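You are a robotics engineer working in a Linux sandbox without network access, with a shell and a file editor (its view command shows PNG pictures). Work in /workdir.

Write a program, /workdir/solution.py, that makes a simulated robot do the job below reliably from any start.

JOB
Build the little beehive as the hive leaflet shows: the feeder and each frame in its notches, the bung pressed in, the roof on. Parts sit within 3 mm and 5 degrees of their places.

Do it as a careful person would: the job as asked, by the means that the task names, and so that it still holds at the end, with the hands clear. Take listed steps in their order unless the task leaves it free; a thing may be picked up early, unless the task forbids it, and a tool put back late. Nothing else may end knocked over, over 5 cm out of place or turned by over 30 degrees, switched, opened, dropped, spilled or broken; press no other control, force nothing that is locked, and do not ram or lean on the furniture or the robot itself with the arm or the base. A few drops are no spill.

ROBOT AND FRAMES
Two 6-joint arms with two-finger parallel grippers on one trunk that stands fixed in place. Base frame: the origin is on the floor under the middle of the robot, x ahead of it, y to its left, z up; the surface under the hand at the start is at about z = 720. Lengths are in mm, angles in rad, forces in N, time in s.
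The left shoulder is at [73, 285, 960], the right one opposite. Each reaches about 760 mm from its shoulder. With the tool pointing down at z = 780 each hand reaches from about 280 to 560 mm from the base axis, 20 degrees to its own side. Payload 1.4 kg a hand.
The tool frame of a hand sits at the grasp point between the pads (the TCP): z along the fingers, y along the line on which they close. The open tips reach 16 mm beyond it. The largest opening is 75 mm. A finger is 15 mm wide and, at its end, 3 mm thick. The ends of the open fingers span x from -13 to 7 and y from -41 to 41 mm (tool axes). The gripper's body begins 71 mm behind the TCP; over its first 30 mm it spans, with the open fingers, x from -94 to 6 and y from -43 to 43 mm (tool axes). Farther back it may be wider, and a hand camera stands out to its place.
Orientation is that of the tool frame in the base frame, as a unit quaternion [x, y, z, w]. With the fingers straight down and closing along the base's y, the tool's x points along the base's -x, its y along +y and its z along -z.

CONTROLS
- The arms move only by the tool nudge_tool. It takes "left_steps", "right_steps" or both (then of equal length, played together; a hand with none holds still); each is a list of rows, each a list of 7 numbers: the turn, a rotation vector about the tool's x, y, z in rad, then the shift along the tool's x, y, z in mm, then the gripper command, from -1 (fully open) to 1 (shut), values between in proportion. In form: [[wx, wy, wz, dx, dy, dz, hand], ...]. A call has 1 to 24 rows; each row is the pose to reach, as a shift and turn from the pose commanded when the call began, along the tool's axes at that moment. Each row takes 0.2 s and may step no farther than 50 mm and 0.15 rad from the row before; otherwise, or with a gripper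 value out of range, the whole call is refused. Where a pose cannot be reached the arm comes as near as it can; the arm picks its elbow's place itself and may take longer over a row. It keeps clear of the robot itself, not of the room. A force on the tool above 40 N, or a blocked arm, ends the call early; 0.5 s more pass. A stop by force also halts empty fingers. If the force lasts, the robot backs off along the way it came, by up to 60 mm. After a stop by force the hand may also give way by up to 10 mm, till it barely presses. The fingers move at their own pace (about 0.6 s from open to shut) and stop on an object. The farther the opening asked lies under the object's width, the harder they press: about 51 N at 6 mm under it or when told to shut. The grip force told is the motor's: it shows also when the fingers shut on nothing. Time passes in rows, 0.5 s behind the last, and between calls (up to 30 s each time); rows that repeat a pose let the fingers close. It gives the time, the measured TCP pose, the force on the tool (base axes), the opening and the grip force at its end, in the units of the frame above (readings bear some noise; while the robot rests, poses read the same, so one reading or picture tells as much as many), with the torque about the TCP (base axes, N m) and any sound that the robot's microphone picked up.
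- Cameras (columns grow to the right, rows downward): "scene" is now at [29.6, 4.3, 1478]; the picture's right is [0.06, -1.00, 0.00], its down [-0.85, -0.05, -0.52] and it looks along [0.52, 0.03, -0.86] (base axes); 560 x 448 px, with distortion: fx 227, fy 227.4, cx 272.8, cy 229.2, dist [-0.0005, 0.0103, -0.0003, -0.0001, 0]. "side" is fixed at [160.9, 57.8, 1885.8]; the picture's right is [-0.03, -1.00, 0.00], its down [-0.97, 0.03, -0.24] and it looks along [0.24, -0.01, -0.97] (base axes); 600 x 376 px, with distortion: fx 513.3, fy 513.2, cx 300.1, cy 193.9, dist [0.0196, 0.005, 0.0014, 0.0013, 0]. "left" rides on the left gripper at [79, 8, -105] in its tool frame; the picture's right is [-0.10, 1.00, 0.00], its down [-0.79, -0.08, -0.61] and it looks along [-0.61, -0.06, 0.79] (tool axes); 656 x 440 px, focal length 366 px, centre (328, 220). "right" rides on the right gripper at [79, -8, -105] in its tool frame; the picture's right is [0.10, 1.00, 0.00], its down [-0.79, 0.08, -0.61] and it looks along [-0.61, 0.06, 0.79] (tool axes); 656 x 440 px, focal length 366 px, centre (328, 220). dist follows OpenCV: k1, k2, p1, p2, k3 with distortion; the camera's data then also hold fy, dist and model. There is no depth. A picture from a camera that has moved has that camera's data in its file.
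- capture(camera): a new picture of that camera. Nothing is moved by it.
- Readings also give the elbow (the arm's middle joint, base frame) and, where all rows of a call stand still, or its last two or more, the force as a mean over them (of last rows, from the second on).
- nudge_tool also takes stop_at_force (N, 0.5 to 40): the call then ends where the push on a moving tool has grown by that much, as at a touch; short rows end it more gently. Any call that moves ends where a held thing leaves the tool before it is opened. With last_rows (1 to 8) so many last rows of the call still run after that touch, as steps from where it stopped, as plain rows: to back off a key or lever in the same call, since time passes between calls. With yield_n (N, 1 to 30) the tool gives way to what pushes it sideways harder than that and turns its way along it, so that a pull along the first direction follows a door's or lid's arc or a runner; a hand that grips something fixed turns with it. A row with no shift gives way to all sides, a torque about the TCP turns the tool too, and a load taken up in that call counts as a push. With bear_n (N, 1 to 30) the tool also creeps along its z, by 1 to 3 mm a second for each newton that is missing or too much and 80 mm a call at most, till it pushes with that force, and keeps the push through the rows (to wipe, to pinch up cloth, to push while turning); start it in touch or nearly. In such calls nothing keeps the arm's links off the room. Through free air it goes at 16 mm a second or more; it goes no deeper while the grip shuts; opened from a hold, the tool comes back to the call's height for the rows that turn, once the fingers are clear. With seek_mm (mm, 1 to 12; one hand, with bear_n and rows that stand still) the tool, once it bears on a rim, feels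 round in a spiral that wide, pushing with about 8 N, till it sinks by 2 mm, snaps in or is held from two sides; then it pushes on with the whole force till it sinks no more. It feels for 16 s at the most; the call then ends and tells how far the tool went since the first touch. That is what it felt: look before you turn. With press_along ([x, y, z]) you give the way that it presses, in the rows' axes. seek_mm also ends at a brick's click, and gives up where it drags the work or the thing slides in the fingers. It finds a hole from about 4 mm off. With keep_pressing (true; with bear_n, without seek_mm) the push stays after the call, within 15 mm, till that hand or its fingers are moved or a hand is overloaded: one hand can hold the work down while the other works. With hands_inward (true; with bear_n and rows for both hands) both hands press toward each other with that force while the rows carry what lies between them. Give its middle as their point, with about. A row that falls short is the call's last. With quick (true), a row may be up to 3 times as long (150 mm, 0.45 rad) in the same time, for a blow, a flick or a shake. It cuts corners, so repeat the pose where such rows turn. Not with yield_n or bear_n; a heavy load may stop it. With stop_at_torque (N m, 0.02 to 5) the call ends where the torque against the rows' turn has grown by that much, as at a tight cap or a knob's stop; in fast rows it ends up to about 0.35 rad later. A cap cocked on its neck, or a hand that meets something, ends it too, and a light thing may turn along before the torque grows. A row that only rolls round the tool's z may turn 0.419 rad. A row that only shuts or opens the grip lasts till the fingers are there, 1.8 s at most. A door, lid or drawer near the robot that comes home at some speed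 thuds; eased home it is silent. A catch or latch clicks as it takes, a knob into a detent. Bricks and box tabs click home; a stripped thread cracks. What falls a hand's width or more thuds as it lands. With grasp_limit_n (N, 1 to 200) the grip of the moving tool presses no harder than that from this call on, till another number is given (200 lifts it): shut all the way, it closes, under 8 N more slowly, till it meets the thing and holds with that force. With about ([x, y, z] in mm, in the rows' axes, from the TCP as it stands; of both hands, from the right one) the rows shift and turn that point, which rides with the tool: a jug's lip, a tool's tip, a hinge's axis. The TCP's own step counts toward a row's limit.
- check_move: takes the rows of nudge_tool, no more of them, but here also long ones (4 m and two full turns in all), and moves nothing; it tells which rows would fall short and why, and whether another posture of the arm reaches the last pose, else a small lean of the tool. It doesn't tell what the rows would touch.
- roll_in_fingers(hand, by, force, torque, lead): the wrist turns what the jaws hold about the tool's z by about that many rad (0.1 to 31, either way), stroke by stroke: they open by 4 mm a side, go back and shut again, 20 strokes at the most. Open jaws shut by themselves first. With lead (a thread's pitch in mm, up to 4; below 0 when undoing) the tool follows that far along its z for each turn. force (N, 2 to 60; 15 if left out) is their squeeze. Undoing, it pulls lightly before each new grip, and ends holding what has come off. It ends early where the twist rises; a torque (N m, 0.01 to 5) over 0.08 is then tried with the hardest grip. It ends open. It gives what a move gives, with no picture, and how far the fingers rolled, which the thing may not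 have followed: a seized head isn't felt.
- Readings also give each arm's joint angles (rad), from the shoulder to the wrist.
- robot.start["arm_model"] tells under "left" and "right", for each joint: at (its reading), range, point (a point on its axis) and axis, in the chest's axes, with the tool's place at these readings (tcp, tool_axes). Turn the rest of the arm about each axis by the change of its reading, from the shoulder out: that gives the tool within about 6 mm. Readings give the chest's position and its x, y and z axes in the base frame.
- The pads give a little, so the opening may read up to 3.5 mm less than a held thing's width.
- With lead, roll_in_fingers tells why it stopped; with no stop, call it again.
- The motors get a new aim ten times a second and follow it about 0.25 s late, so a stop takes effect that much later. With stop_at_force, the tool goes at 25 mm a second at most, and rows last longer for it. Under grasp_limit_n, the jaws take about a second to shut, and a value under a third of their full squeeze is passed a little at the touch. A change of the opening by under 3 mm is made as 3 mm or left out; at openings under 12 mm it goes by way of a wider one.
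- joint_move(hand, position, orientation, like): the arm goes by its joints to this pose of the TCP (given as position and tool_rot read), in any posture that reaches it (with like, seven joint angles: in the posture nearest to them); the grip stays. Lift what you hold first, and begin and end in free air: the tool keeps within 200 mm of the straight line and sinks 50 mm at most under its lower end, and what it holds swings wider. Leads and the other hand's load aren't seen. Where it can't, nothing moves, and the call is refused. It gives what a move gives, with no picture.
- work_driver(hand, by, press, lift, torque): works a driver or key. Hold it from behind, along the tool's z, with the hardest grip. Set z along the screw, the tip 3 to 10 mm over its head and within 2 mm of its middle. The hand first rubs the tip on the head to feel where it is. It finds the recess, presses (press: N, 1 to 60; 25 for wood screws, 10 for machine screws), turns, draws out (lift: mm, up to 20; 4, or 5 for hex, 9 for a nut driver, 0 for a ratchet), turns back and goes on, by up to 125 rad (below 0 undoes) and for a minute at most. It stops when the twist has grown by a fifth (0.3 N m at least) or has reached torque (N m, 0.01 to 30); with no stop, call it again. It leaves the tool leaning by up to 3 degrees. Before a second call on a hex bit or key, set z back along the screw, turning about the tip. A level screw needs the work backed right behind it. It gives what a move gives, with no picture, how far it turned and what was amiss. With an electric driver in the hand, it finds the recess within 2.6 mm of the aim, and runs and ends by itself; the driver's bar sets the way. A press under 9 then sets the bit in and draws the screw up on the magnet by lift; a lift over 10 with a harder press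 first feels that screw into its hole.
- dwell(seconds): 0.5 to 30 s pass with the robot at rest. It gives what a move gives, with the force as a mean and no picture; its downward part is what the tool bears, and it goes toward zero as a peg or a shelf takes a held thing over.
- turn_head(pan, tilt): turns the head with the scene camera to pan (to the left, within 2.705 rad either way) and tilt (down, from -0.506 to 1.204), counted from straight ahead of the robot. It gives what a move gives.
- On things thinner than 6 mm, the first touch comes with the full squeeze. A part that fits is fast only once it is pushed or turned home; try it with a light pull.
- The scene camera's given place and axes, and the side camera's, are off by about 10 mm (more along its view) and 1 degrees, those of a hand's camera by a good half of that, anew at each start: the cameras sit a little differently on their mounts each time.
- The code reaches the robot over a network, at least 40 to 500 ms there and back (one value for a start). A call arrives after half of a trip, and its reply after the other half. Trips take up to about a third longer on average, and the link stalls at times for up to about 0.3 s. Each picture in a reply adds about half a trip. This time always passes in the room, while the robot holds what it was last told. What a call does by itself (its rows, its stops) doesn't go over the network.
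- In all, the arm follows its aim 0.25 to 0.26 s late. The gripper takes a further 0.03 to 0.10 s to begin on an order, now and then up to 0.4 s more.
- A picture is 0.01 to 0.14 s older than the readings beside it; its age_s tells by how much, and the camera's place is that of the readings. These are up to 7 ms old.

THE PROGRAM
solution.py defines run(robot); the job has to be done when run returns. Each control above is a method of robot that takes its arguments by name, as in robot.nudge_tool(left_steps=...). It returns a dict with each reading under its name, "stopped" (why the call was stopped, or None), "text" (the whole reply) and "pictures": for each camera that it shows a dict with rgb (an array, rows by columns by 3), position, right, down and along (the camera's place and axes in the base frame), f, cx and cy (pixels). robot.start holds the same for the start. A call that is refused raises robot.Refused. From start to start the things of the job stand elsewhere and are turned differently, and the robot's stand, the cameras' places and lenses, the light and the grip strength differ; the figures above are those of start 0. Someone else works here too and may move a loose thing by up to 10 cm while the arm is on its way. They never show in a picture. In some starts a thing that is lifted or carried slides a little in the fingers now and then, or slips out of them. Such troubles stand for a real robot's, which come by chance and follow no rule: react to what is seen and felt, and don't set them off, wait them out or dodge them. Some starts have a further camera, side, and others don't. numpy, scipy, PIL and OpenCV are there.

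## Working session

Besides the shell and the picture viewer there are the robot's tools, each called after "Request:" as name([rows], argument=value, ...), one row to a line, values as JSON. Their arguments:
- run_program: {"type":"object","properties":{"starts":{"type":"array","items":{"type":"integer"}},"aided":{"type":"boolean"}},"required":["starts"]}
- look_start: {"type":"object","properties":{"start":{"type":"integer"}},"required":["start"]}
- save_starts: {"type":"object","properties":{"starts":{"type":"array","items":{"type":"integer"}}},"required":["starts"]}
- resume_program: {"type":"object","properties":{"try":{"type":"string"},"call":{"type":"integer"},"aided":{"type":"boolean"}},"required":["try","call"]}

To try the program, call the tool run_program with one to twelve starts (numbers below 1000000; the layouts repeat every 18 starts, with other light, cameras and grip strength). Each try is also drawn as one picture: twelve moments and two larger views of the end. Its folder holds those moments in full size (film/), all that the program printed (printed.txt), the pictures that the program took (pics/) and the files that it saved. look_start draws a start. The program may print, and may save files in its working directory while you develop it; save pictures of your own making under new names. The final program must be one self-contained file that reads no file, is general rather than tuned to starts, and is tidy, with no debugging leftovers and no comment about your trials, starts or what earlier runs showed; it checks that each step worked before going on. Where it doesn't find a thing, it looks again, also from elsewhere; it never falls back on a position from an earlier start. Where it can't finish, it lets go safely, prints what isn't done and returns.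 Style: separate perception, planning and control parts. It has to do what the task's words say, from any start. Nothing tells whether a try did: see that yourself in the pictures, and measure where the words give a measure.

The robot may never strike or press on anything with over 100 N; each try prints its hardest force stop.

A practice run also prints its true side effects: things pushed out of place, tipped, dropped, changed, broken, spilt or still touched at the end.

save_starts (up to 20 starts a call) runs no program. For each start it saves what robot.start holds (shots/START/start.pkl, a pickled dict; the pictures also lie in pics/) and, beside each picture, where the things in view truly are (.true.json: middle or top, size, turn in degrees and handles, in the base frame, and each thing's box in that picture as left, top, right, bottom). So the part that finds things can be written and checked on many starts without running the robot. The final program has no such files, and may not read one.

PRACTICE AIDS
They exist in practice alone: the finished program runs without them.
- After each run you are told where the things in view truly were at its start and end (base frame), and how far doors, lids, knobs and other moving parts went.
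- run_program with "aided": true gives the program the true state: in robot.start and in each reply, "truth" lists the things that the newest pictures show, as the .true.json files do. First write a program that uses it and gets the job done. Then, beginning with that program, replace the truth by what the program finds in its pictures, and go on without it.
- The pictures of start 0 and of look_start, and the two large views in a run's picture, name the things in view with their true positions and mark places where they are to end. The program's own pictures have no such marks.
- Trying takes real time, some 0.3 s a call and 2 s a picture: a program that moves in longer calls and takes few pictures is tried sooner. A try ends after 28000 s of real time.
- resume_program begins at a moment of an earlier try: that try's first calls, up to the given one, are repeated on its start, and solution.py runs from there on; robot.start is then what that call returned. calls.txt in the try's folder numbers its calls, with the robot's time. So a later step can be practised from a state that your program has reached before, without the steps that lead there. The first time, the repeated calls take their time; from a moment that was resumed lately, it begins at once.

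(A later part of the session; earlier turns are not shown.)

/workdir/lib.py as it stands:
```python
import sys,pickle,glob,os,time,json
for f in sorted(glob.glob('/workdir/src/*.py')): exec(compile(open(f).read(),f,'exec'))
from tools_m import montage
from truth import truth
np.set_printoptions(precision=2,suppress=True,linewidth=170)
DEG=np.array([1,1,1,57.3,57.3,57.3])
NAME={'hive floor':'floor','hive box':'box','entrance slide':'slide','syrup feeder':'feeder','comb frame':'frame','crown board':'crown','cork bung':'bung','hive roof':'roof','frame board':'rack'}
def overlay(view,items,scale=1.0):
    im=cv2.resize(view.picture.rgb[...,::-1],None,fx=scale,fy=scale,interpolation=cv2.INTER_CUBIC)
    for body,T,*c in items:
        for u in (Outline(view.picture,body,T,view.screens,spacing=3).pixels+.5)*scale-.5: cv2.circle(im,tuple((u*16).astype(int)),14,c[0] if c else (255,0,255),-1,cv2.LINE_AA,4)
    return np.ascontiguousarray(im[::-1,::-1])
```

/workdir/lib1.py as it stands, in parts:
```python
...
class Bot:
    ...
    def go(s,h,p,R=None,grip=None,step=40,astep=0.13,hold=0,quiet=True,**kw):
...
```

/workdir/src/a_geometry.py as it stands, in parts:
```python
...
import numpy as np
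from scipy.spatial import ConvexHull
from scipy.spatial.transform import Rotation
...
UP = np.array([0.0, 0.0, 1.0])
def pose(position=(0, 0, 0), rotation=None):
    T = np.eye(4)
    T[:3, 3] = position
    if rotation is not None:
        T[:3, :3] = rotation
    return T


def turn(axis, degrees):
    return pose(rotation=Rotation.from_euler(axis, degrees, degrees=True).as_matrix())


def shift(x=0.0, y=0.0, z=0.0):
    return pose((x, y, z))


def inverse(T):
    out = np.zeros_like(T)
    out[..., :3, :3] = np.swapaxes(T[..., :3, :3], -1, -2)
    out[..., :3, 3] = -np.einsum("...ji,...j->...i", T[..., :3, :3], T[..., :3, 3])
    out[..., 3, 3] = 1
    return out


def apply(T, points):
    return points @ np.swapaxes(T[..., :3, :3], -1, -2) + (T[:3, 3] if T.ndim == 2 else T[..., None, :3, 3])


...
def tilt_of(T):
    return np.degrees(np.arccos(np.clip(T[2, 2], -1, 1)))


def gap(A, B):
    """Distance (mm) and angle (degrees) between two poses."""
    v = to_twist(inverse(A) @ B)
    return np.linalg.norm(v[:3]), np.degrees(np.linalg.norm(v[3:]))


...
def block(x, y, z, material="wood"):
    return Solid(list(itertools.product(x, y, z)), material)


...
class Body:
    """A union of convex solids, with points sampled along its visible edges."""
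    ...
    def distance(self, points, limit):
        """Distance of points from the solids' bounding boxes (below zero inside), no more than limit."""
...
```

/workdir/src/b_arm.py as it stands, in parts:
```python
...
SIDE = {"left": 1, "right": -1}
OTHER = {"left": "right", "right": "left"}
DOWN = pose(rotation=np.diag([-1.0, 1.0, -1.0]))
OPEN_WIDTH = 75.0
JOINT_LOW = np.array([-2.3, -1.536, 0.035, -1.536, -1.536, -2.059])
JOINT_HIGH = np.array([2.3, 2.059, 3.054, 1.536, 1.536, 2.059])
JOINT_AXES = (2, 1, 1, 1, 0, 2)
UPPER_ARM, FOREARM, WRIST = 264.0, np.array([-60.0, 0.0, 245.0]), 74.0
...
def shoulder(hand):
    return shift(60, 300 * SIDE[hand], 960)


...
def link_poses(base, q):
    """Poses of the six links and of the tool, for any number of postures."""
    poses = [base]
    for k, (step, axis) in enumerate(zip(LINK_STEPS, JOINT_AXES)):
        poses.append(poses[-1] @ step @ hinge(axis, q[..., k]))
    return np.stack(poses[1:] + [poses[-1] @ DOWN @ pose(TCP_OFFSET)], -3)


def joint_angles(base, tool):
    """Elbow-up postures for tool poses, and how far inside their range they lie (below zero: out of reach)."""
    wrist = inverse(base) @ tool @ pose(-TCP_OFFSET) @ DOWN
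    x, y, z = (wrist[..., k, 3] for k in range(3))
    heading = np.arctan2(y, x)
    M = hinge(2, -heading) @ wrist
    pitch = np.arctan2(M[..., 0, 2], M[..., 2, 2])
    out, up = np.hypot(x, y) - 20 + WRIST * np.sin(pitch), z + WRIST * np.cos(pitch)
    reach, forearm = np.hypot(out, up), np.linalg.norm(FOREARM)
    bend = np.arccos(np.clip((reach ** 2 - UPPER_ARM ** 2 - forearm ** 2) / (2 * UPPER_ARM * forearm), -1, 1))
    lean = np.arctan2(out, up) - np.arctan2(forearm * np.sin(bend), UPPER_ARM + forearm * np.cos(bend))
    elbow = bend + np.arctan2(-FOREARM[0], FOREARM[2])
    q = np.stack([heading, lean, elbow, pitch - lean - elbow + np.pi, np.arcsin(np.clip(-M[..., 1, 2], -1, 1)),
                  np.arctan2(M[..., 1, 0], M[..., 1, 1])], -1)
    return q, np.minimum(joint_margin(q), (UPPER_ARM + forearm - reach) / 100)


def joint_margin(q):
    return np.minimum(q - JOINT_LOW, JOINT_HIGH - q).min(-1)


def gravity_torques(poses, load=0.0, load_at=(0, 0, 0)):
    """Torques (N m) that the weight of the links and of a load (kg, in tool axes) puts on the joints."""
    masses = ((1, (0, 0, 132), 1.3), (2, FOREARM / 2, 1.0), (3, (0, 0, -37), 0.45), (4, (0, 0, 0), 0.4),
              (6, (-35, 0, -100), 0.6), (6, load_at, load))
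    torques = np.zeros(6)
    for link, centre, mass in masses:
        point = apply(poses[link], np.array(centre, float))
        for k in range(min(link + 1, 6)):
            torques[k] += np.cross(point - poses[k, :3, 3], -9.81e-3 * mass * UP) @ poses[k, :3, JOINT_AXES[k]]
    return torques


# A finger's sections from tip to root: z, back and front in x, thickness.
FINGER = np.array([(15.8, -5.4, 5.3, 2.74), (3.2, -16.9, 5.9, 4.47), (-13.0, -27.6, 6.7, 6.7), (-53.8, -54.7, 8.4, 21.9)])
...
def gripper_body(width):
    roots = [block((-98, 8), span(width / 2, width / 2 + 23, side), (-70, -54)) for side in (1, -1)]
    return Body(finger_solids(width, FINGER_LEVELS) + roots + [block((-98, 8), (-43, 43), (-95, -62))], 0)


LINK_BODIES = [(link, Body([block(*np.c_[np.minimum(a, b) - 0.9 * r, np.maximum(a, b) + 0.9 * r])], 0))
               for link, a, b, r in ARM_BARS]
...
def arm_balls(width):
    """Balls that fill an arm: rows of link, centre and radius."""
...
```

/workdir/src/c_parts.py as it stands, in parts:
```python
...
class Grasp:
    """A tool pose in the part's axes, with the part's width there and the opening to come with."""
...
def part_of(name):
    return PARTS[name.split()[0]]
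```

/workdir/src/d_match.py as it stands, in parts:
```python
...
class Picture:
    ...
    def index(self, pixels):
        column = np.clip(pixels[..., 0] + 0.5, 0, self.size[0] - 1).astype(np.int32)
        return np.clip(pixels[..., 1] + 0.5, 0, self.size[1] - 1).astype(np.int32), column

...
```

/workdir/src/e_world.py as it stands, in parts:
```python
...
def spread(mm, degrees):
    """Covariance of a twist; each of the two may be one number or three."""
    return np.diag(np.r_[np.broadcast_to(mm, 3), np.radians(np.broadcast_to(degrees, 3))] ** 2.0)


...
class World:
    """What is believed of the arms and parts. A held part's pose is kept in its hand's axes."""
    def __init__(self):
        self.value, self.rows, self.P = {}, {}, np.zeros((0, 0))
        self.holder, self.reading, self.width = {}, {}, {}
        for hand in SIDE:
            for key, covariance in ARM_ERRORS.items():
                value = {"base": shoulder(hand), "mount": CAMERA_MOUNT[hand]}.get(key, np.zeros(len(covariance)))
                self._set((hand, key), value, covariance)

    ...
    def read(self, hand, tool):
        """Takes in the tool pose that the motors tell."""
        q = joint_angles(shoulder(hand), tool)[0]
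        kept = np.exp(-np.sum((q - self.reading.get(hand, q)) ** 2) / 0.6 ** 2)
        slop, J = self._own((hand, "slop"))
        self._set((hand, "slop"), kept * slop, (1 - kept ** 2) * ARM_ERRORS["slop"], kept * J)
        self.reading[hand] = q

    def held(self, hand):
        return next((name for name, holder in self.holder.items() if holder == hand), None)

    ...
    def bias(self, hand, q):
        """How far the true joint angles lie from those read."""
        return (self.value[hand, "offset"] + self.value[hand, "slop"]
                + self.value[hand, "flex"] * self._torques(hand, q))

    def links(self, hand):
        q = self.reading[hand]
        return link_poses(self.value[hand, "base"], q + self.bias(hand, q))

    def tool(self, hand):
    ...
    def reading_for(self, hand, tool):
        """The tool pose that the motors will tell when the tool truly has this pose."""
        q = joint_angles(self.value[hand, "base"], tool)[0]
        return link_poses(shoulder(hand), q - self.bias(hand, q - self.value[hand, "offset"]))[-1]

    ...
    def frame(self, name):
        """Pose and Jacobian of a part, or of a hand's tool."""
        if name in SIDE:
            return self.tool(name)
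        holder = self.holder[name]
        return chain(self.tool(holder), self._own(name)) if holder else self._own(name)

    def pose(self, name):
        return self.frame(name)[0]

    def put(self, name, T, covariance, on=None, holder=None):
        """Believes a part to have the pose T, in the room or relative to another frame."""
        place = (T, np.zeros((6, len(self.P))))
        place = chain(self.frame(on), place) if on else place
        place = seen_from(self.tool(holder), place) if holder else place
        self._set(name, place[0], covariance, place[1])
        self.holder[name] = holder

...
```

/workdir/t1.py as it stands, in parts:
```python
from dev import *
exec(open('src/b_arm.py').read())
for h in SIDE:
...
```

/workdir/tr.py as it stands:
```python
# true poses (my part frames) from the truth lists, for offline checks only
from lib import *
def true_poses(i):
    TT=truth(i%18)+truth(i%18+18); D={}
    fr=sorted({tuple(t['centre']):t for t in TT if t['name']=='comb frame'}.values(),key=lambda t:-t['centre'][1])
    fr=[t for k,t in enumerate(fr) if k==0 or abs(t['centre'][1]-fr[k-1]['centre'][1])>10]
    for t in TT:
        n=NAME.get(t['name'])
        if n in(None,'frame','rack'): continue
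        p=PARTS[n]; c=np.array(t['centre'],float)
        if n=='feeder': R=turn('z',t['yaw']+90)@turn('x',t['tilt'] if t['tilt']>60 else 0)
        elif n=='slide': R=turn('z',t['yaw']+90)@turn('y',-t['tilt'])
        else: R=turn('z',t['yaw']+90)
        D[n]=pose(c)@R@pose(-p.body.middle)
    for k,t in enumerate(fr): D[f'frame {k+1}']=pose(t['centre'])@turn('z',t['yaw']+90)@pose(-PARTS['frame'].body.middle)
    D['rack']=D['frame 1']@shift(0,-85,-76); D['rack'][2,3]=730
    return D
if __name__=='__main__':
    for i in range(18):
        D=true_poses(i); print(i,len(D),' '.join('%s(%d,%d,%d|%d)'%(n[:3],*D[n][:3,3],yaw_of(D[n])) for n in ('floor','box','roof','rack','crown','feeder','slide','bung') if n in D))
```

```bash
cd /workdir; python - <<'E'
s=open('src/b_arm.py').read()
s=s.replace("JOINT_LOW = np.array([-2.3, -1.536, 0.035, -1.536, -1.536, -2.059])","JOINT_LOW = np.array([-1.9, -1.536, 0.44, -1.536, -1.42, -2.059])")
s=s.replace("JOINT_HIGH = np.array([2.3, 2.059, 3.054, 1.536, 1.536, 2.059])","JOINT_HIGH = np.array([1.9, 2.059, 3.054, 1.536, 1.42, 2.059])")
s=s.replace('''"""Elbow-up postures for tool poses, and how far inside their range they lie (below zero: out of reach)."""''','''"""Elbow-up postures for tool poses; a pose out of reach gets a straight elbow, which is out of range."""''')
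s=s.replace('''    q = np.stack([heading, lean, elbow, pitch - lean - elbow + np.pi, np.arcsin(np.clip(-M[..., 1, 2], -1, 1)),
                  np.arctan2(M[..., 1, 0], M[..., 1, 1])], -1)
    return q, np.minimum(joint_margin(q), (UPPER_ARM + forearm - reach) / 100)
''','''    return np.stack([heading, lean, elbow, pitch - lean - elbow + np.pi, np.arcsin(np.clip(-M[..., 1, 2], -1, 1)),
                     np.arctan2(M[..., 1, 0], M[..., 1, 1])], -1)
''')
open('src/b_arm.py','w').write(s)
s=open('src/e_world.py').read()
s=s.replace("joint_angles(shoulder(hand), tool)[0]","joint_angles(shoulder(hand), tool)").replace('''joint_angles(self.value[hand, "base"], tool)[0]''','''joint_angles(self.value[hand, "base"], tool)''')
s=s.replace('''    def pose(self, name):
        return self.frame(name)[0]
''','''    def pose(self, name):
        if name in SIDE:
            return self.links(name)[-1]
        return self.pose(self.holder[name]) @ self.value[name] if self.holder[name] else self.value[name]

    def posture(self, hand):
        return self.reading[hand] + self.bias(hand, self.reading[hand])
''')
s=s.replace('''        q = self.reading[hand]
        return link_poses(self.value[hand, "base"], q + self.bias(hand, q))
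''','''        return link_poses(self.value[hand, "base"], self.posture(hand))
''')
open('src/e_world.py','w').write(s)
s=open('src/b_arm.py').read()
old=s[s.index("    masses = ((1,"):s.index("# A finger's sections")]
new='''    links = np.array([1, 2, 3, 4, 6, 6])
    centres = np.array([(0, 0, 132), FOREARM / 2, (0, 0, -37), (0, 0, 0), (-35, 0, -100), load_at], float)
    weights = 9.81e-3 * np.array([1.3, 1.0, 0.45, 0.4, 0.6, load]) * (links >= np.arange(6)[:, None])
    levers = weights @ apply(poses[links], centres[:, None])[:, 0] - weights.sum(1)[:, None] * poses[:6, :3, 3]
    axes = poses[np.arange(6), :3, JOINT_AXES]
    return levers[:, 0] * axes[:, 1] - levers[:, 1] * axes[:, 0]


'''
open('src/b_arm.py','w').write(s.replace(old,new))
E
cat > src/g_space.py <<'E'
# ======================================================================================
# Planning I: free space and routes through it
# ======================================================================================

TRUNK = Body([block((-100, 115), (-380, 380), (800, 905)), block((-100, 75), (-75, 75), (0, 1600))], 0)
TABLE_TOP = Body([block((0, 2000), (-2000, 2000), (0, TABLE))], 0)
# What stands round the hive's floor, in the floor's axes: the leaflet behind it and the shelf to the right.
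SURROUNDINGS = Body([*[block((168 + 0.25 * z, 380), (-215, 215), (z, z + 55)) for z in range(0, 275, 55)],
                     block((-700, 700), (-1200, -652), (-700, 1200))], 0)
# Room that the arms keep out of till they have seen what is there.
UNSEEN = Body([block((150, 2000), (-2000, 2000), (0, 850)), block((560, 2000), (-280, 280), (0, 1000)),
               block((-500, 2000), (-2000, -640), (0, 2000))], 0)
TRAVEL_GAP = 18.0


def arm_bodies(world, hand):
    links = world.links(hand)
    return [(gripper_body(round(world.width[hand])), links[-1])] + [(body, links[k]) for k, body in LINK_BODIES]


def obstacles(world, without=()):
    """Bodies and their poses: the room and all parts but those named."""
    bodies = [(TRUNK, pose()), (TABLE_TOP, pose())]
    bodies += [(part_of(name).body, world.pose(name)) for name in world.holder if name not in without]
    if "floor" in world.holder:
        bodies.append((SURROUNDINGS, world.pose("floor")))
    return bodies + ([] if world.surveyed else [(UNSEEN, pose())])


def distances(points, bodies, limit):
    """Distance of points (any shape) from the nearest body, no more than limit."""
    flat = points.reshape(-1, 3)
    out = np.broadcast_to(limit, points.shape[:-1]).astype(float).ravel()
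    low, high = flat.min(0) - out.max(), flat.max(0) + out.max()
    for body, T in bodies:
        middle, half = apply(T, body.middle), np.abs(T[:3, :3]) @ (body.high - body.middle)
        if (middle + half > low).all() and (middle - half < high).all():
            out = body.distance(apply(inverse(T), flat), out)
    return out.reshape(points.shape[:-1])


class Space:
    """Where one arm may be, among the given bodies and with the given load (a part and its pose in the tool)."""

    def __init__(self, world, hand, bodies, load=None):
        self.hand, self.bodies, self.load = hand, bodies, load
        self.base, self.bias = world.value[hand, "base"], world.bias(hand, world.reading[hand])

    @classmethod
    def now(cls, world, hand):
        name = world.held(hand)
        bodies = obstacles(world, [name]) + arm_bodies(world, OTHER[hand])
        return cls(world, hand, bodies, name and (part_of(name), world.value[name]))

    def solve(self, tools):
        """Postures for tool poses, and how far (rad) they stay from the joints' limits."""
        q = joint_angles(self.base, tools)
        return q, np.where(q[..., 2] > 0.3, joint_margin(q - self.bias), -1.0)

    def tool(self, q):
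        return link_poses(self.base, q)[..., -1, :, :]

    def clearance(self, q, width, limit=30.0):
        """For each of several postures, the least gap that the arm and its load leave."""
        balls = arm_balls(round(width))
        links = link_poses(self.base, q)
        points = np.concatenate([apply(links[:, k], balls[balls[:, 0] == k, 1:4]) for k in (1, 2, 3, 6)], 1)
        radii = balls[:, 4] + 2.0 * (balls[:, 4] > 0)
        gaps = (distances(points, self.bodies, radii + limit) - radii).min(1)
        if self.load:
            part, grip = self.load
            poses, arm = links[:, -1] @ grip, balls[:, 0] < 6
            own = distances(apply(inverse(poses), points[:, arm]), [(part.body, pose())], radii[arm] + limit) - radii[arm]
            gaps = np.min([gaps, own.min(1), distances(apply(poses, part.skin), self.bodies, limit).min(1)], 0)
        return gaps

    def sweep(self, a, b, step=12.0):
        """Postures from a to b, about `step` mm apart."""
        return np.linspace(a, b, 2 + int(travel(a, b) / step))

    def route(self, start, goal, width):
        """Postures to pass through from start to goal, or None. Near its ends a route may run close to things."""
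        ends = np.array([start, goal])
        tools, end_gaps = self.tool(ends), self.clearance(ends, width)
        ways = [shift(z=up) @ T @ shift(z=-back) for T in tools for up, back in
                ((25, 0), (60, 0), (120, 0), (200, 0), (0, 30), (0, 80), (70, 70), (160, 90))]
        ways += [shift(x, y, 0) @ T for T in tools for x, y in ((-60, 0), (0, 50), (0, -50))]
        between, margin = self.solve(np.array(ways))
        high = [(heading, lean, 1.75, 1.1, 0, 0) for heading in (-0.9, -0.4, 0, 0.4, 0.9) for lean in (-0.5, 0.05)]
        middles = [(start + goal) / 2 + [0, -lift, 0, 0, 0, 0] for lift in (0.2, 0.45, 0.7)]
        middles += [end + [0, -lift, 0, 0, 0, 0] for end in ends for lift in (0.3, 0.6)]
        nodes = np.vstack([ends, between[margin > 0.03], high, middles])
        nodes = nodes[(joint_margin(nodes - self.bias) > 0.03) | (np.arange(len(nodes)) < 2)]

        def free(postures):
            away = travel(postures[:, None], ends)
            needed = np.minimum(TRAVEL_GAP, (end_gaps - 1.5 + 0.12 * np.maximum(away - 25, 0)).min(1))
            return self.clearance(postures, width) >= needed

        nodes = nodes[free(nodes)]
        lengths = travel(nodes[:, None], nodes) + 40
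        tried = np.zeros(lengths.shape, bool)
        for _ in range(150):
            before = dijkstra(lengths, indices=0, return_predecessors=True)[1]
            if before[1] < 0:
                break
            path = [1]
            while path[0]:
                path.insert(0, before[path[0]])
            for a, b in zip(path, path[1:]):
                if not tried[a, b] and not free(self.sweep(nodes[a], nodes[b], 16.0)).all():
                    lengths[a, b] = lengths[b, a] = np.inf
                    break
                tried[a, b] = tried[b, a] = True
            else:
                return nodes[path]
        return None


def travel(a, b):
    """About how far (mm) the hand moves between two postures."""
    return np.linalg.norm((a - b) * [450, 450, 350, 220, 190, 110], axis=-1)
E
cat > src/h_moves.py <<'E'
# ======================================================================================
# Planning II: which hand takes a part how, and where it changes its grip on the way
# ======================================================================================

APPROACH = 55.0
LEAST_MARGIN, LEAST_GAP = 0.06, 1.2


def free_height(part, T, bodies):
    """How far a part must rise from T to be clear of the things round it."""
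    heights = np.arange(20.0, 140.0, 5.0)
    gaps = distances(apply(T, part.skin) + heights[:, None, None] * UP, bodies, 12.0).min(1)
    return heights[np.argmax(gaps >= min(gaps.max(), 12.0) - 0.5)]


def handover_poses(part):
    """Poses of a part in free air, where both hands can reach it."""
    faces = [turn("x", a) for a in (0, 90, 180, 270)] + [turn("y", a) for a in (90, 270)]
    return [shift(400, 0, 1030) @ turn("z", yaw) @ turn("x", tilt) @ face @ pose(-part.body.middle)
            for yaw in range(0, 360, 30) for tilt in (0, 30, -30) for face in faces]


def resting_poses(world, name, bodies):
    """Free places where a part can be set down upright, to be taken anew."""
    part, poses = part_of(name), []
    yaws = [turn("z", yaw) for yaw in range(0, 360, 30)]
    if name == "crown" and "box" in world.holder:
        return [world.pose("box") @ shift(z=BOX_HEIGHT) @ yaw for yaw in yaws]
    if name == "slide":
        return poses
    wide = name in ("box", "roof")
    floor = world.pose("floor")
    for x, y in itertools.product((-150, -80, 0), (320, 390) if wide else (-500, -430, -170, -80, 80)):
        for yaw in yaws:
            T = floor @ shift(x, y, BOARD - TABLE if wide else 0) @ yaw @ part.rests[0]
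            if distances(apply(shift(z=16) @ T, part.skin), bodies, 15.0).min() > 14:
                poses.append(T)
    return poses


@functools.lru_cache(maxsize=None)
def pair_cost(giving, taking):
    """Cost of one hand joining the other on a part; infinite where they would touch."""
    balls = arm_balls(round(taking.opening))
    balls = balls[balls[:, 0] == 6]
    bodies = [gripper_body(round(giving.opening)), gripper_body(round(giving.width))]
    bodies += [body for link, body in LINK_BODIES if link == 6]
    poses = [inverse(giving.T @ shift(z=-a)) @ taking.T @ shift(z=-b) for a, b in ((0, 0), (0, 20), (0, 50), (20, 0), (50, 0))]
    gaps = distances(apply(np.array(poses), balls[:, 1:4]), [(body, pose()) for body in bodies], balls[:, 4] + 20)
    least = (gaps - balls[:, 4]).min()
    return np.inf if least < 6 else (20 - least) / 14


class Stop:
    """A pose of a part on its way, where a hand takes it or lets it go."""

    def __init__(self, T, in_air=False):
        self.T, self.in_air, self.rise = T, in_air, 0.0 if in_air else None


class Itinerary:
    """Finds the cheapest way to bring a part to one of several goal poses.

    Costs are first reckoned from reach alone. Clearance is only checked for the way that looks
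    best, over and over, until that way proves free."""

    def __init__(self, world, name, goals, shunned=()):
        self.world, self.name, self.part = world, name, part_of(name)
        self.holder = world.holder[name]
        self.grasps = [grasp for grasp in self.part.grasps]
        if self.holder:
            width = world.width[self.holder]
            near = min(self.grasps, key=lambda g: abs(g.width - width) + gap(g.T, inverse(world.value[name]))[0])
            self.grasps.append(Grasp(inverse(world.value[name]), near.width, near.opening, 0.0))
        self.bodies = obstacles(world, [name])
        self.stops, self.costs, self.checked = [], {hand: [] for hand in SIDE}, set()
        self.add([Stop(world.pose(name))] + [Stop(T) for T in goals])
        self.goals = np.arange(1, len(self.stops))
        self.pairs = np.zeros((len(self.grasps),) * 2)
        for hand, grasp in shunned:
            if grasp in self.grasps:
                self.costs[hand][0, self.grasps.index(grasp)] += 1.0

    def add(self, stops):
        tools = np.array([stop.T for stop in stops])[:, None] @ np.array([grasp.T for grasp in self.grasps])
        for hand in SIDE:
            space = Space(self.world, hand, ())
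            q, margin = space.solve(tools)
            margin = np.minimum(margin, space.solve(tools @ shift(z=-APPROACH))[1])
            cost = 4 * np.maximum(0.3 - margin, 0) + 0.1 * q[..., 4] ** 2 + 0.03 * q[..., 5] ** 2
            cost = np.where(margin > LEAST_MARGIN, cost + 0.5 * np.array([g.cost for g in self.grasps]), np.inf)
            self.costs[hand] = np.vstack([*self.costs[hand], *cost])
        self.stops += stops

    def check(self, s, hand, g):
        """Works out the true cost of a grasp at a stop, and of the next cheapest ones there too."""
        stop, costs = self.stops[s], self.costs[hand][s]
        if stop.rise is None:
            stop.rise = free_height(self.part, stop.T, self.bodies)
        around = Space(self.world, hand, self.bodies)
        itself = Space(self.world, hand, self.bodies + [(self.part.body, stop.T)] * (self.name != "bung"))
        for k in [g, *[k for k in np.argsort(costs) if (s, hand, k) not in self.checked and k != g][:5]]:
            self.checked.add((s, hand, k))
            if np.isfinite(costs[k]):
                grasp = self.grasps[k]
                T = stop.T @ grasp.T
                coming = itself.solve(np.array([T @ shift(z=-d) for d in (0, 10, 22, 36, APPROACH)]))[0]
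                rising, margin = around.solve(np.array([shift(z=stop.rise * share) @ T for share in (0.3, 0.6, 1)]))
                least = min(itself.clearance(coming, grasp.opening, 8.0).min(), around.clearance(rising, grasp.width, 8.0).min())
                free = least > LEAST_GAP and margin.min() > LEAST_MARGIN
                costs[k] += 0.15 * max(6 - least, 0) + 2 * max(0.2 - margin.min(), 0) if free else np.inf

    def arms_meet(self, s, giver, g, taker, k):
        stop, width = self.stops[s], self.grasps[k].opening
        space = Space(self.world, giver, ())
        links = link_poses(space.base, space.solve(stop.T @ self.grasps[g].T)[0])
        space = Space(self.world, taker, [(body, links[link]) for link, body in LINK_BODIES])
        tools = np.array([stop.T @ self.grasps[k].T @ shift(z=-d) for d in (0, APPROACH)])
        return space.clearance(space.solve(tools)[0], width).min() < 12

    def cheapest(self, changes):
        """The best way with so many changes of grip, as legs: (hand, grasp, stop it is brought to)."""
        in_air = np.array([stop.in_air for stop in self.stops])
        usable = np.arange(len(self.stops)) > self.goals[-1]
        ways = {hand: [(self.costs[hand][s, g], [(hand, g, s)])
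                       for g, s in enumerate(self.goals[self.costs[hand][self.goals].argmin(0)])] for hand in SIDE}
        for _ in range(changes):
            longer = {hand: [(np.inf, [])] * len(self.grasps) for hand in SIDE}
            for giver, taker in itertools.product(SIDE, SIDE):
                taking = self.costs[taker] + [cost for cost, _ in ways[taker]]
                stops = np.flatnonzero(usable & (~in_air | (giver != taker)) & np.isfinite(taking.min(1) + self.costs[giver].min(1)))
                grips = np.flatnonzero(np.isfinite(taking[stops]).any(0))
                if len(stops):
                    total = (self.costs[giver][stops, :, None] + taking[np.ix_(stops, grips)][:, None]
                             + np.where(in_air[stops, None, None], self.pairs[:, grips], 0.5))
                    for g, options in enumerate(total.transpose(1, 0, 2)):
                        s, k = np.unravel_index(options.argmin(), options.shape)
                        if options[s, k] < longer[giver][g][0]:
                            longer[giver][g] = (options[s, k], [(giver, g, stops[s])] + ways[taker][grips[k]][1])
            ways = longer
        if self.holder:
            return ways[self.holder][-1]
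        return min(((cost + self.costs[hand][0, g], legs) for hand in SIDE for g, (cost, legs) in enumerate(ways[hand])),
                   key=lambda way: way[0])

    def proves_free(self, legs):
        starts = [None if self.holder else 0] + [s for _, _, s in legs]
        for (giver, g, s), (taker, k, _) in zip(legs, legs[1:]):
            if self.stops[s].in_air and ("pairs", g) not in self.checked:
                self.checked.add(("pairs", g))
                self.pairs[g] = [pair_cost(self.grasps[g], other) for other in self.grasps]
                return False
        unchecked = [(s, hand, g) for (hand, g, end), start in zip(legs, starts) for s in (start, end)
                     if s is not None and (s, hand, g) not in self.checked]
        for entry in unchecked:
            if entry not in self.checked:
                self.check(*entry)
        for (giver, g, s), (taker, k, _) in zip(legs, legs[1:]):
            if not unchecked and self.stops[s].in_air and self.arms_meet(s, giver, g, taker, k):
                self.costs[taker][s, k] = np.inf
                return False
        return not unchecked

    def plan(self, most_changes=2):
        """Legs of the way, each (hand, grasp, stop); None where there is no way."""
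        for changes in range(most_changes + 1):
            if changes == 1:
                self.add([Stop(T) for T in resting_poses(self.world, self.name, self.bodies)]
                         + [Stop(T, in_air=True) for T in handover_poses(self.part)])
            for _ in range(400):
                cost, legs = self.cheapest(changes)
                if not np.isfinite(cost):
                    break
                if self.proves_free(legs):
                    self.cost = cost
                    return [(hand, self.grasps[g], self.stops[s]) for hand, g, s in legs]
        return None
E
sed -i 's/^from scipy.spatial import ConvexHull/from scipy.sparse.csgraph import dijkstra\nfrom scipy.spatial import ConvexHull/' src/a_geometry.py
sed -i 's/        self.holder, self.reading, self.width = {}, {}, {}/        self.holder, self.reading, self.width = {}, {}, {}\n        self.surveyed = False/' src/e_world.py
cat > t4.py <<'E'
from tr import *
def goals(W,n):
    if n=='box': return [W.pose('floor')@shift(z=DECK)]
    B=W.pose('box')
    if n=='slide': T=B@shift(-71.2)
    elif n=='feeder': T=B@shift(0,NOTCHES[5],LEDGE)
    elif n.startswith('frame'): T=B@shift(0,NOTCHES[int(n[-1])-1],LEDGE)
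    elif n=='crown': T=B@shift(z=105)
    elif n=='bung': T=W.pose('crown')@shift(*HOLE,8-9.7)
    else: T=B@shift(z=93)
    return [T@A for A in part_of(n).alike]
def desc(h,g,s):
    R=(s.T@g.T@DOWN)[:3,:3]; return '%s%s w%d tilt%d'%(h[0].upper(),'~' if s.in_air else '',g.width,tilt_of(R))
for i in map(int,sys.argv[1:]):
    D=true_poses(i); W=World(); W.surveyed=True
    D.setdefault('floor',shift(614.5,-50,720))
    for h in SIDE: W.reading[h]=np.array([0,-.3,1.8,1.2,0,0]); W.width[h]=75
    for n,T in D.items(): W.put(n,T,spread(1,1))
    out=[]
    for n in ['box','slide','feeder',*FRAMES,'crown','bung','roof']:
        t=time.time(); I=Itinerary(W,n,goals(W,n)); L=I.plan(); dt=time.time()-t
        out.append(f"{n[:3]}{n[-1] if ' ' in n else ''}:"+('NONE' if L is None else '>'.join(desc(*l) for l in L)+' c%.1f'%I.cost)+(' %.0fs'%dt if dt>2 else ''))
        W.put(n,goals(W,n)[0],spread(1,1))
    print(i,' | '.join(out).replace(' w18','').replace('tilt','t'),flush=True)
E
export OMP_NUM_THREADS=1 OPENBLAS_NUM_THREADS=1; python t4.py $(seq 0 8) > v/o1.txt 2>&1 & python t4.py $(seq 9 17) > v/o2.txt 2>&1; wait; cat v/o1.txt v/o2.txt
```

```text
0 box:L w13 t0 c1.0 | sli:R~ w66 t52>L t75 c2.5 3s | fee:R t29 c0.9 | fra1:L t39 c1.2 | fra2:R t50 c1.5 | fra3:R t39 c1.0 | fra4:R t39 c0.9 | fra5:R t29 c0.7 | cro:R w13 t39 c1.5 | bun:R w32 t29 c0.9 | roo:L w14 t39 c2.3
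1 box:L w13 t23 c0.4 | sli:R~ w66 t82>L t75 c2.7 2s | fee:R t29 c0.9 | fra1:R t0>L t29 c1.8 5s | fra2:R t50 c1.5 | fra3:R t39 c1.0 | fra4:R t39 c0.9 | fra5:R t39 c0.9 | cro:R w13 t39 c1.5 | bun:R w32 t0>L w32 t45 c1.8 19s | roo:NONE 33s
2 box:L w13 t23 c0.7 | sli:R~ w66 t90>L t75 c2.2 | fee:R t39 c1.1 | fra1:L t39 c1.7 | fra2:L t50 c2.1 | fra3:R t50 c1.5 | fra4:R t39 c1.3 | fra5:R t39 c0.9 | cro:R w13 t39>R w13 t59>L w13 t59 c7.2 5s | bun:L w32 t45 c1.2 | roo:NONE
3 box:L w13 t0 c0.0 | sli:R~ w66 t77>L t45 c3.3 3s | fee:R t9 c0.6 | fra1:L t20 c0.7 | fra2:R t29 c0.8 | fra3:R t29 c0.7 | fra4:R t20 c0.6 | fra5:R t20 c0.6 | cro:R w13 t20 c1.2 | bun:R w32 t15 c0.7 3s | roo:L w14 t20 c1.6
4 box:L w13 t12 c1.4 | sli:L~ w66 t52>R t75 c2.4 | fee:R t39 c1.1 | fra1:L t39 c1.2 | fra2:L t50 c1.5 | fra3:R t50 c1.5 | fra4:R t39 c1.3 | fra5:R t39 c0.9 | cro:R w13 t39 c1.8 | bun:R w32 t29>L w32 t45 c2.0 9s | roo:NONE
5 box:L w13 t12 c0.3 | sli:R~ w66 t90>L t75 c2.3 | fee:R t20 c0.7 | fra1:R t39 c1.6 | fra2:R t39 c0.9 | fra3:R t29 c0.9 | fra4:R t29 c0.7 | fra5:R t29 c0.7 | cro:NONE | bun:R w32 t45 c1.4 | roo:L w14 t45 c1.9
6 box:L w13 t12 c1.8 | sli:R~ w66 t52>L t75 c2.4 | fee:R t39 c1.6 | fra1:R t9>L t29 c1.8 | fra2:R t59 c2.3 | fra3:R t50 c1.5 | fra4:R t39 c1.3 | fra5:R t39 c0.9 | cro:R w13 t50 c1.8 | bun:R w32 t30>L w32 t45 c2.0 6s | roo:NONE
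7 box:L w13 t12 c0.2 | sli:R~ w66 t52>L t75 c2.6 | fee:R t9 c0.6 | fra1:R t39 c1.2 | fra2:R t29 c0.7 | fra3:R t29 c0.7 | fra4:R t20 c0.6 | fra5:R t20 c0.6 | cro:R w13 t20 c1.2 | bun:R w32 t29 c1.0 | roo:L w14 t29 c1.6
8 box:L w13 t0 c1.8 | sli:R~ w66 t82>L t75 c2.7 | fee:R t39 c1.1 | fra1:R t0>L t29 c1.8 | fra2:R t59 c2.3 | fra3:R t50 c1.5 | fra4:R t39 c1.3 | fra5:R t39 c0.9 | cro:NONE | bun:R w32 t0>L w32 t45 c2.2 6s | roo:NONE
9 box:L w13 t0 c0.1 | sli:R~ w66 t90>L t75 c2.4 3s | fee:R t20 c0.6 | fra1:L t29 c0.9 | fra2:R t39 c1.0 | fra3:R t29 c0.9 | fra4:R t29 c0.7 | fra5:R t20 c0.6 | cro:R w13 t29 c1.3 | bun:R w32 t29 c1.0 | roo:L w14 t24 c1.5
10 box:L w13 t12 c0.1 | sli:R~ w66 t90>L t75 c3.3 | fee:R t20 c0.7 | fra1:R t39 c1.6 | fra2:R t39 c0.9 | fra3:R t29 c0.9 | fra4:R t29 c0.7 | fra5:R t29 c0.7 | cro:R w13 t29 c1.3 | bun:R w32 t29 c0.9 | roo:NONE
11 box:L w13 t12 c0.1 | sli:R~ w66 t90>L t45 c3.1 3s | fee:R t9 c0.5 | fra1:R t29 c0.8 | fra2:R t20 c0.6 | fra3:R t20 c0.6 | fra4:R t20 c0.6 | fra5:R t9 c0.5 | cro:R w13 t20 c1.2 | bun:R w32 t15 c0.7 2s | roo:L w14 t34 c1.7
12 box:L w13 t0 c0.1 | sli:NONE | fee:R t9 c0.6 | fra1:L t20 c0.7 | fra2:R t29 c0.8 | fra3:R t29 c0.7 | fra4:R t20 c0.6 | fra5:R t20 c0.6 | cro:R w13 t20 c1.2 | bun:R w32 t15 c0.9 | roo:L w14 t20 c1.4
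13 box:L w13 t12 c1.4 | sli:R~ w66 t75>L t45 c3.2 2s | fee:R t9 c0.8 | fra1:L t20 c0.7 | fra2:R t29 c0.8 | fra3:R t29 c0.7 | fra4:R t20 c0.6 | fra5:R t20 c0.6 | cro:R w13 t20 c1.3 | bun:R w32 t14 c0.7 4s | roo:L w14 t20 c1.4
14 box:L w13 t12 c0.6 | sli:R~ w66 t90>L t75 c2.3 | fee:R t20 c0.7 | fra1:R t39 c1.6 | fra2:R t39 c0.9 | fra3:R t29 c0.9 | fra4:R t29 c0.7 | fra5:R t29 c0.7 | cro:R w13 t39>L w13 t39 c4.0 4s | bun:R w32 t29 c1.0 | roo:L w14 t45 c1.9
15 box:L w13 t12 c0.1 | sli:NONE | fee:R~ w10 t90>L t39 c3.1 6s | fra1:R t39 c1.1 | fra2:R t29 c0.7 | fra3:R t29 c0.7 | fra4:R t20 c0.6 | fra5:R t20 c0.6 | cro:R w13 t20>L w13 t29 c3.4 | bun:R w32 t15 c0.7 | roo:L w14 t29 c1.6
16 box:L w13 t0 c0.4 | sli:R~ w66 t90>L t75 c3.2 | fee:R t20 c0.7 | fra1:L t29 c0.9 | fra2:R t39 c1.0 | fra3:R t29 c0.9 | fra4:R t29 c0.7 | fra5:R t20 c0.6 | cro:R w13 t29 c1.3 | bun:R w32 t29 c0.9 | roo:L w14 t24 c1.6
17 box:L w13 t36 c2.5 | sli:R~ w66 t90>L t75 c2.3 | fee:R t39 c1.2 | fra1:R t29>L t39 c2.8 3s | fra2:R t50 c1.5 | fra3:R t39 c1.3 | fra4:R t39 c0.9 | fra5:R t39 c0.9 | cro:R w13 t39 c1.5 | bun:NONE 2s | roo:NONE
```

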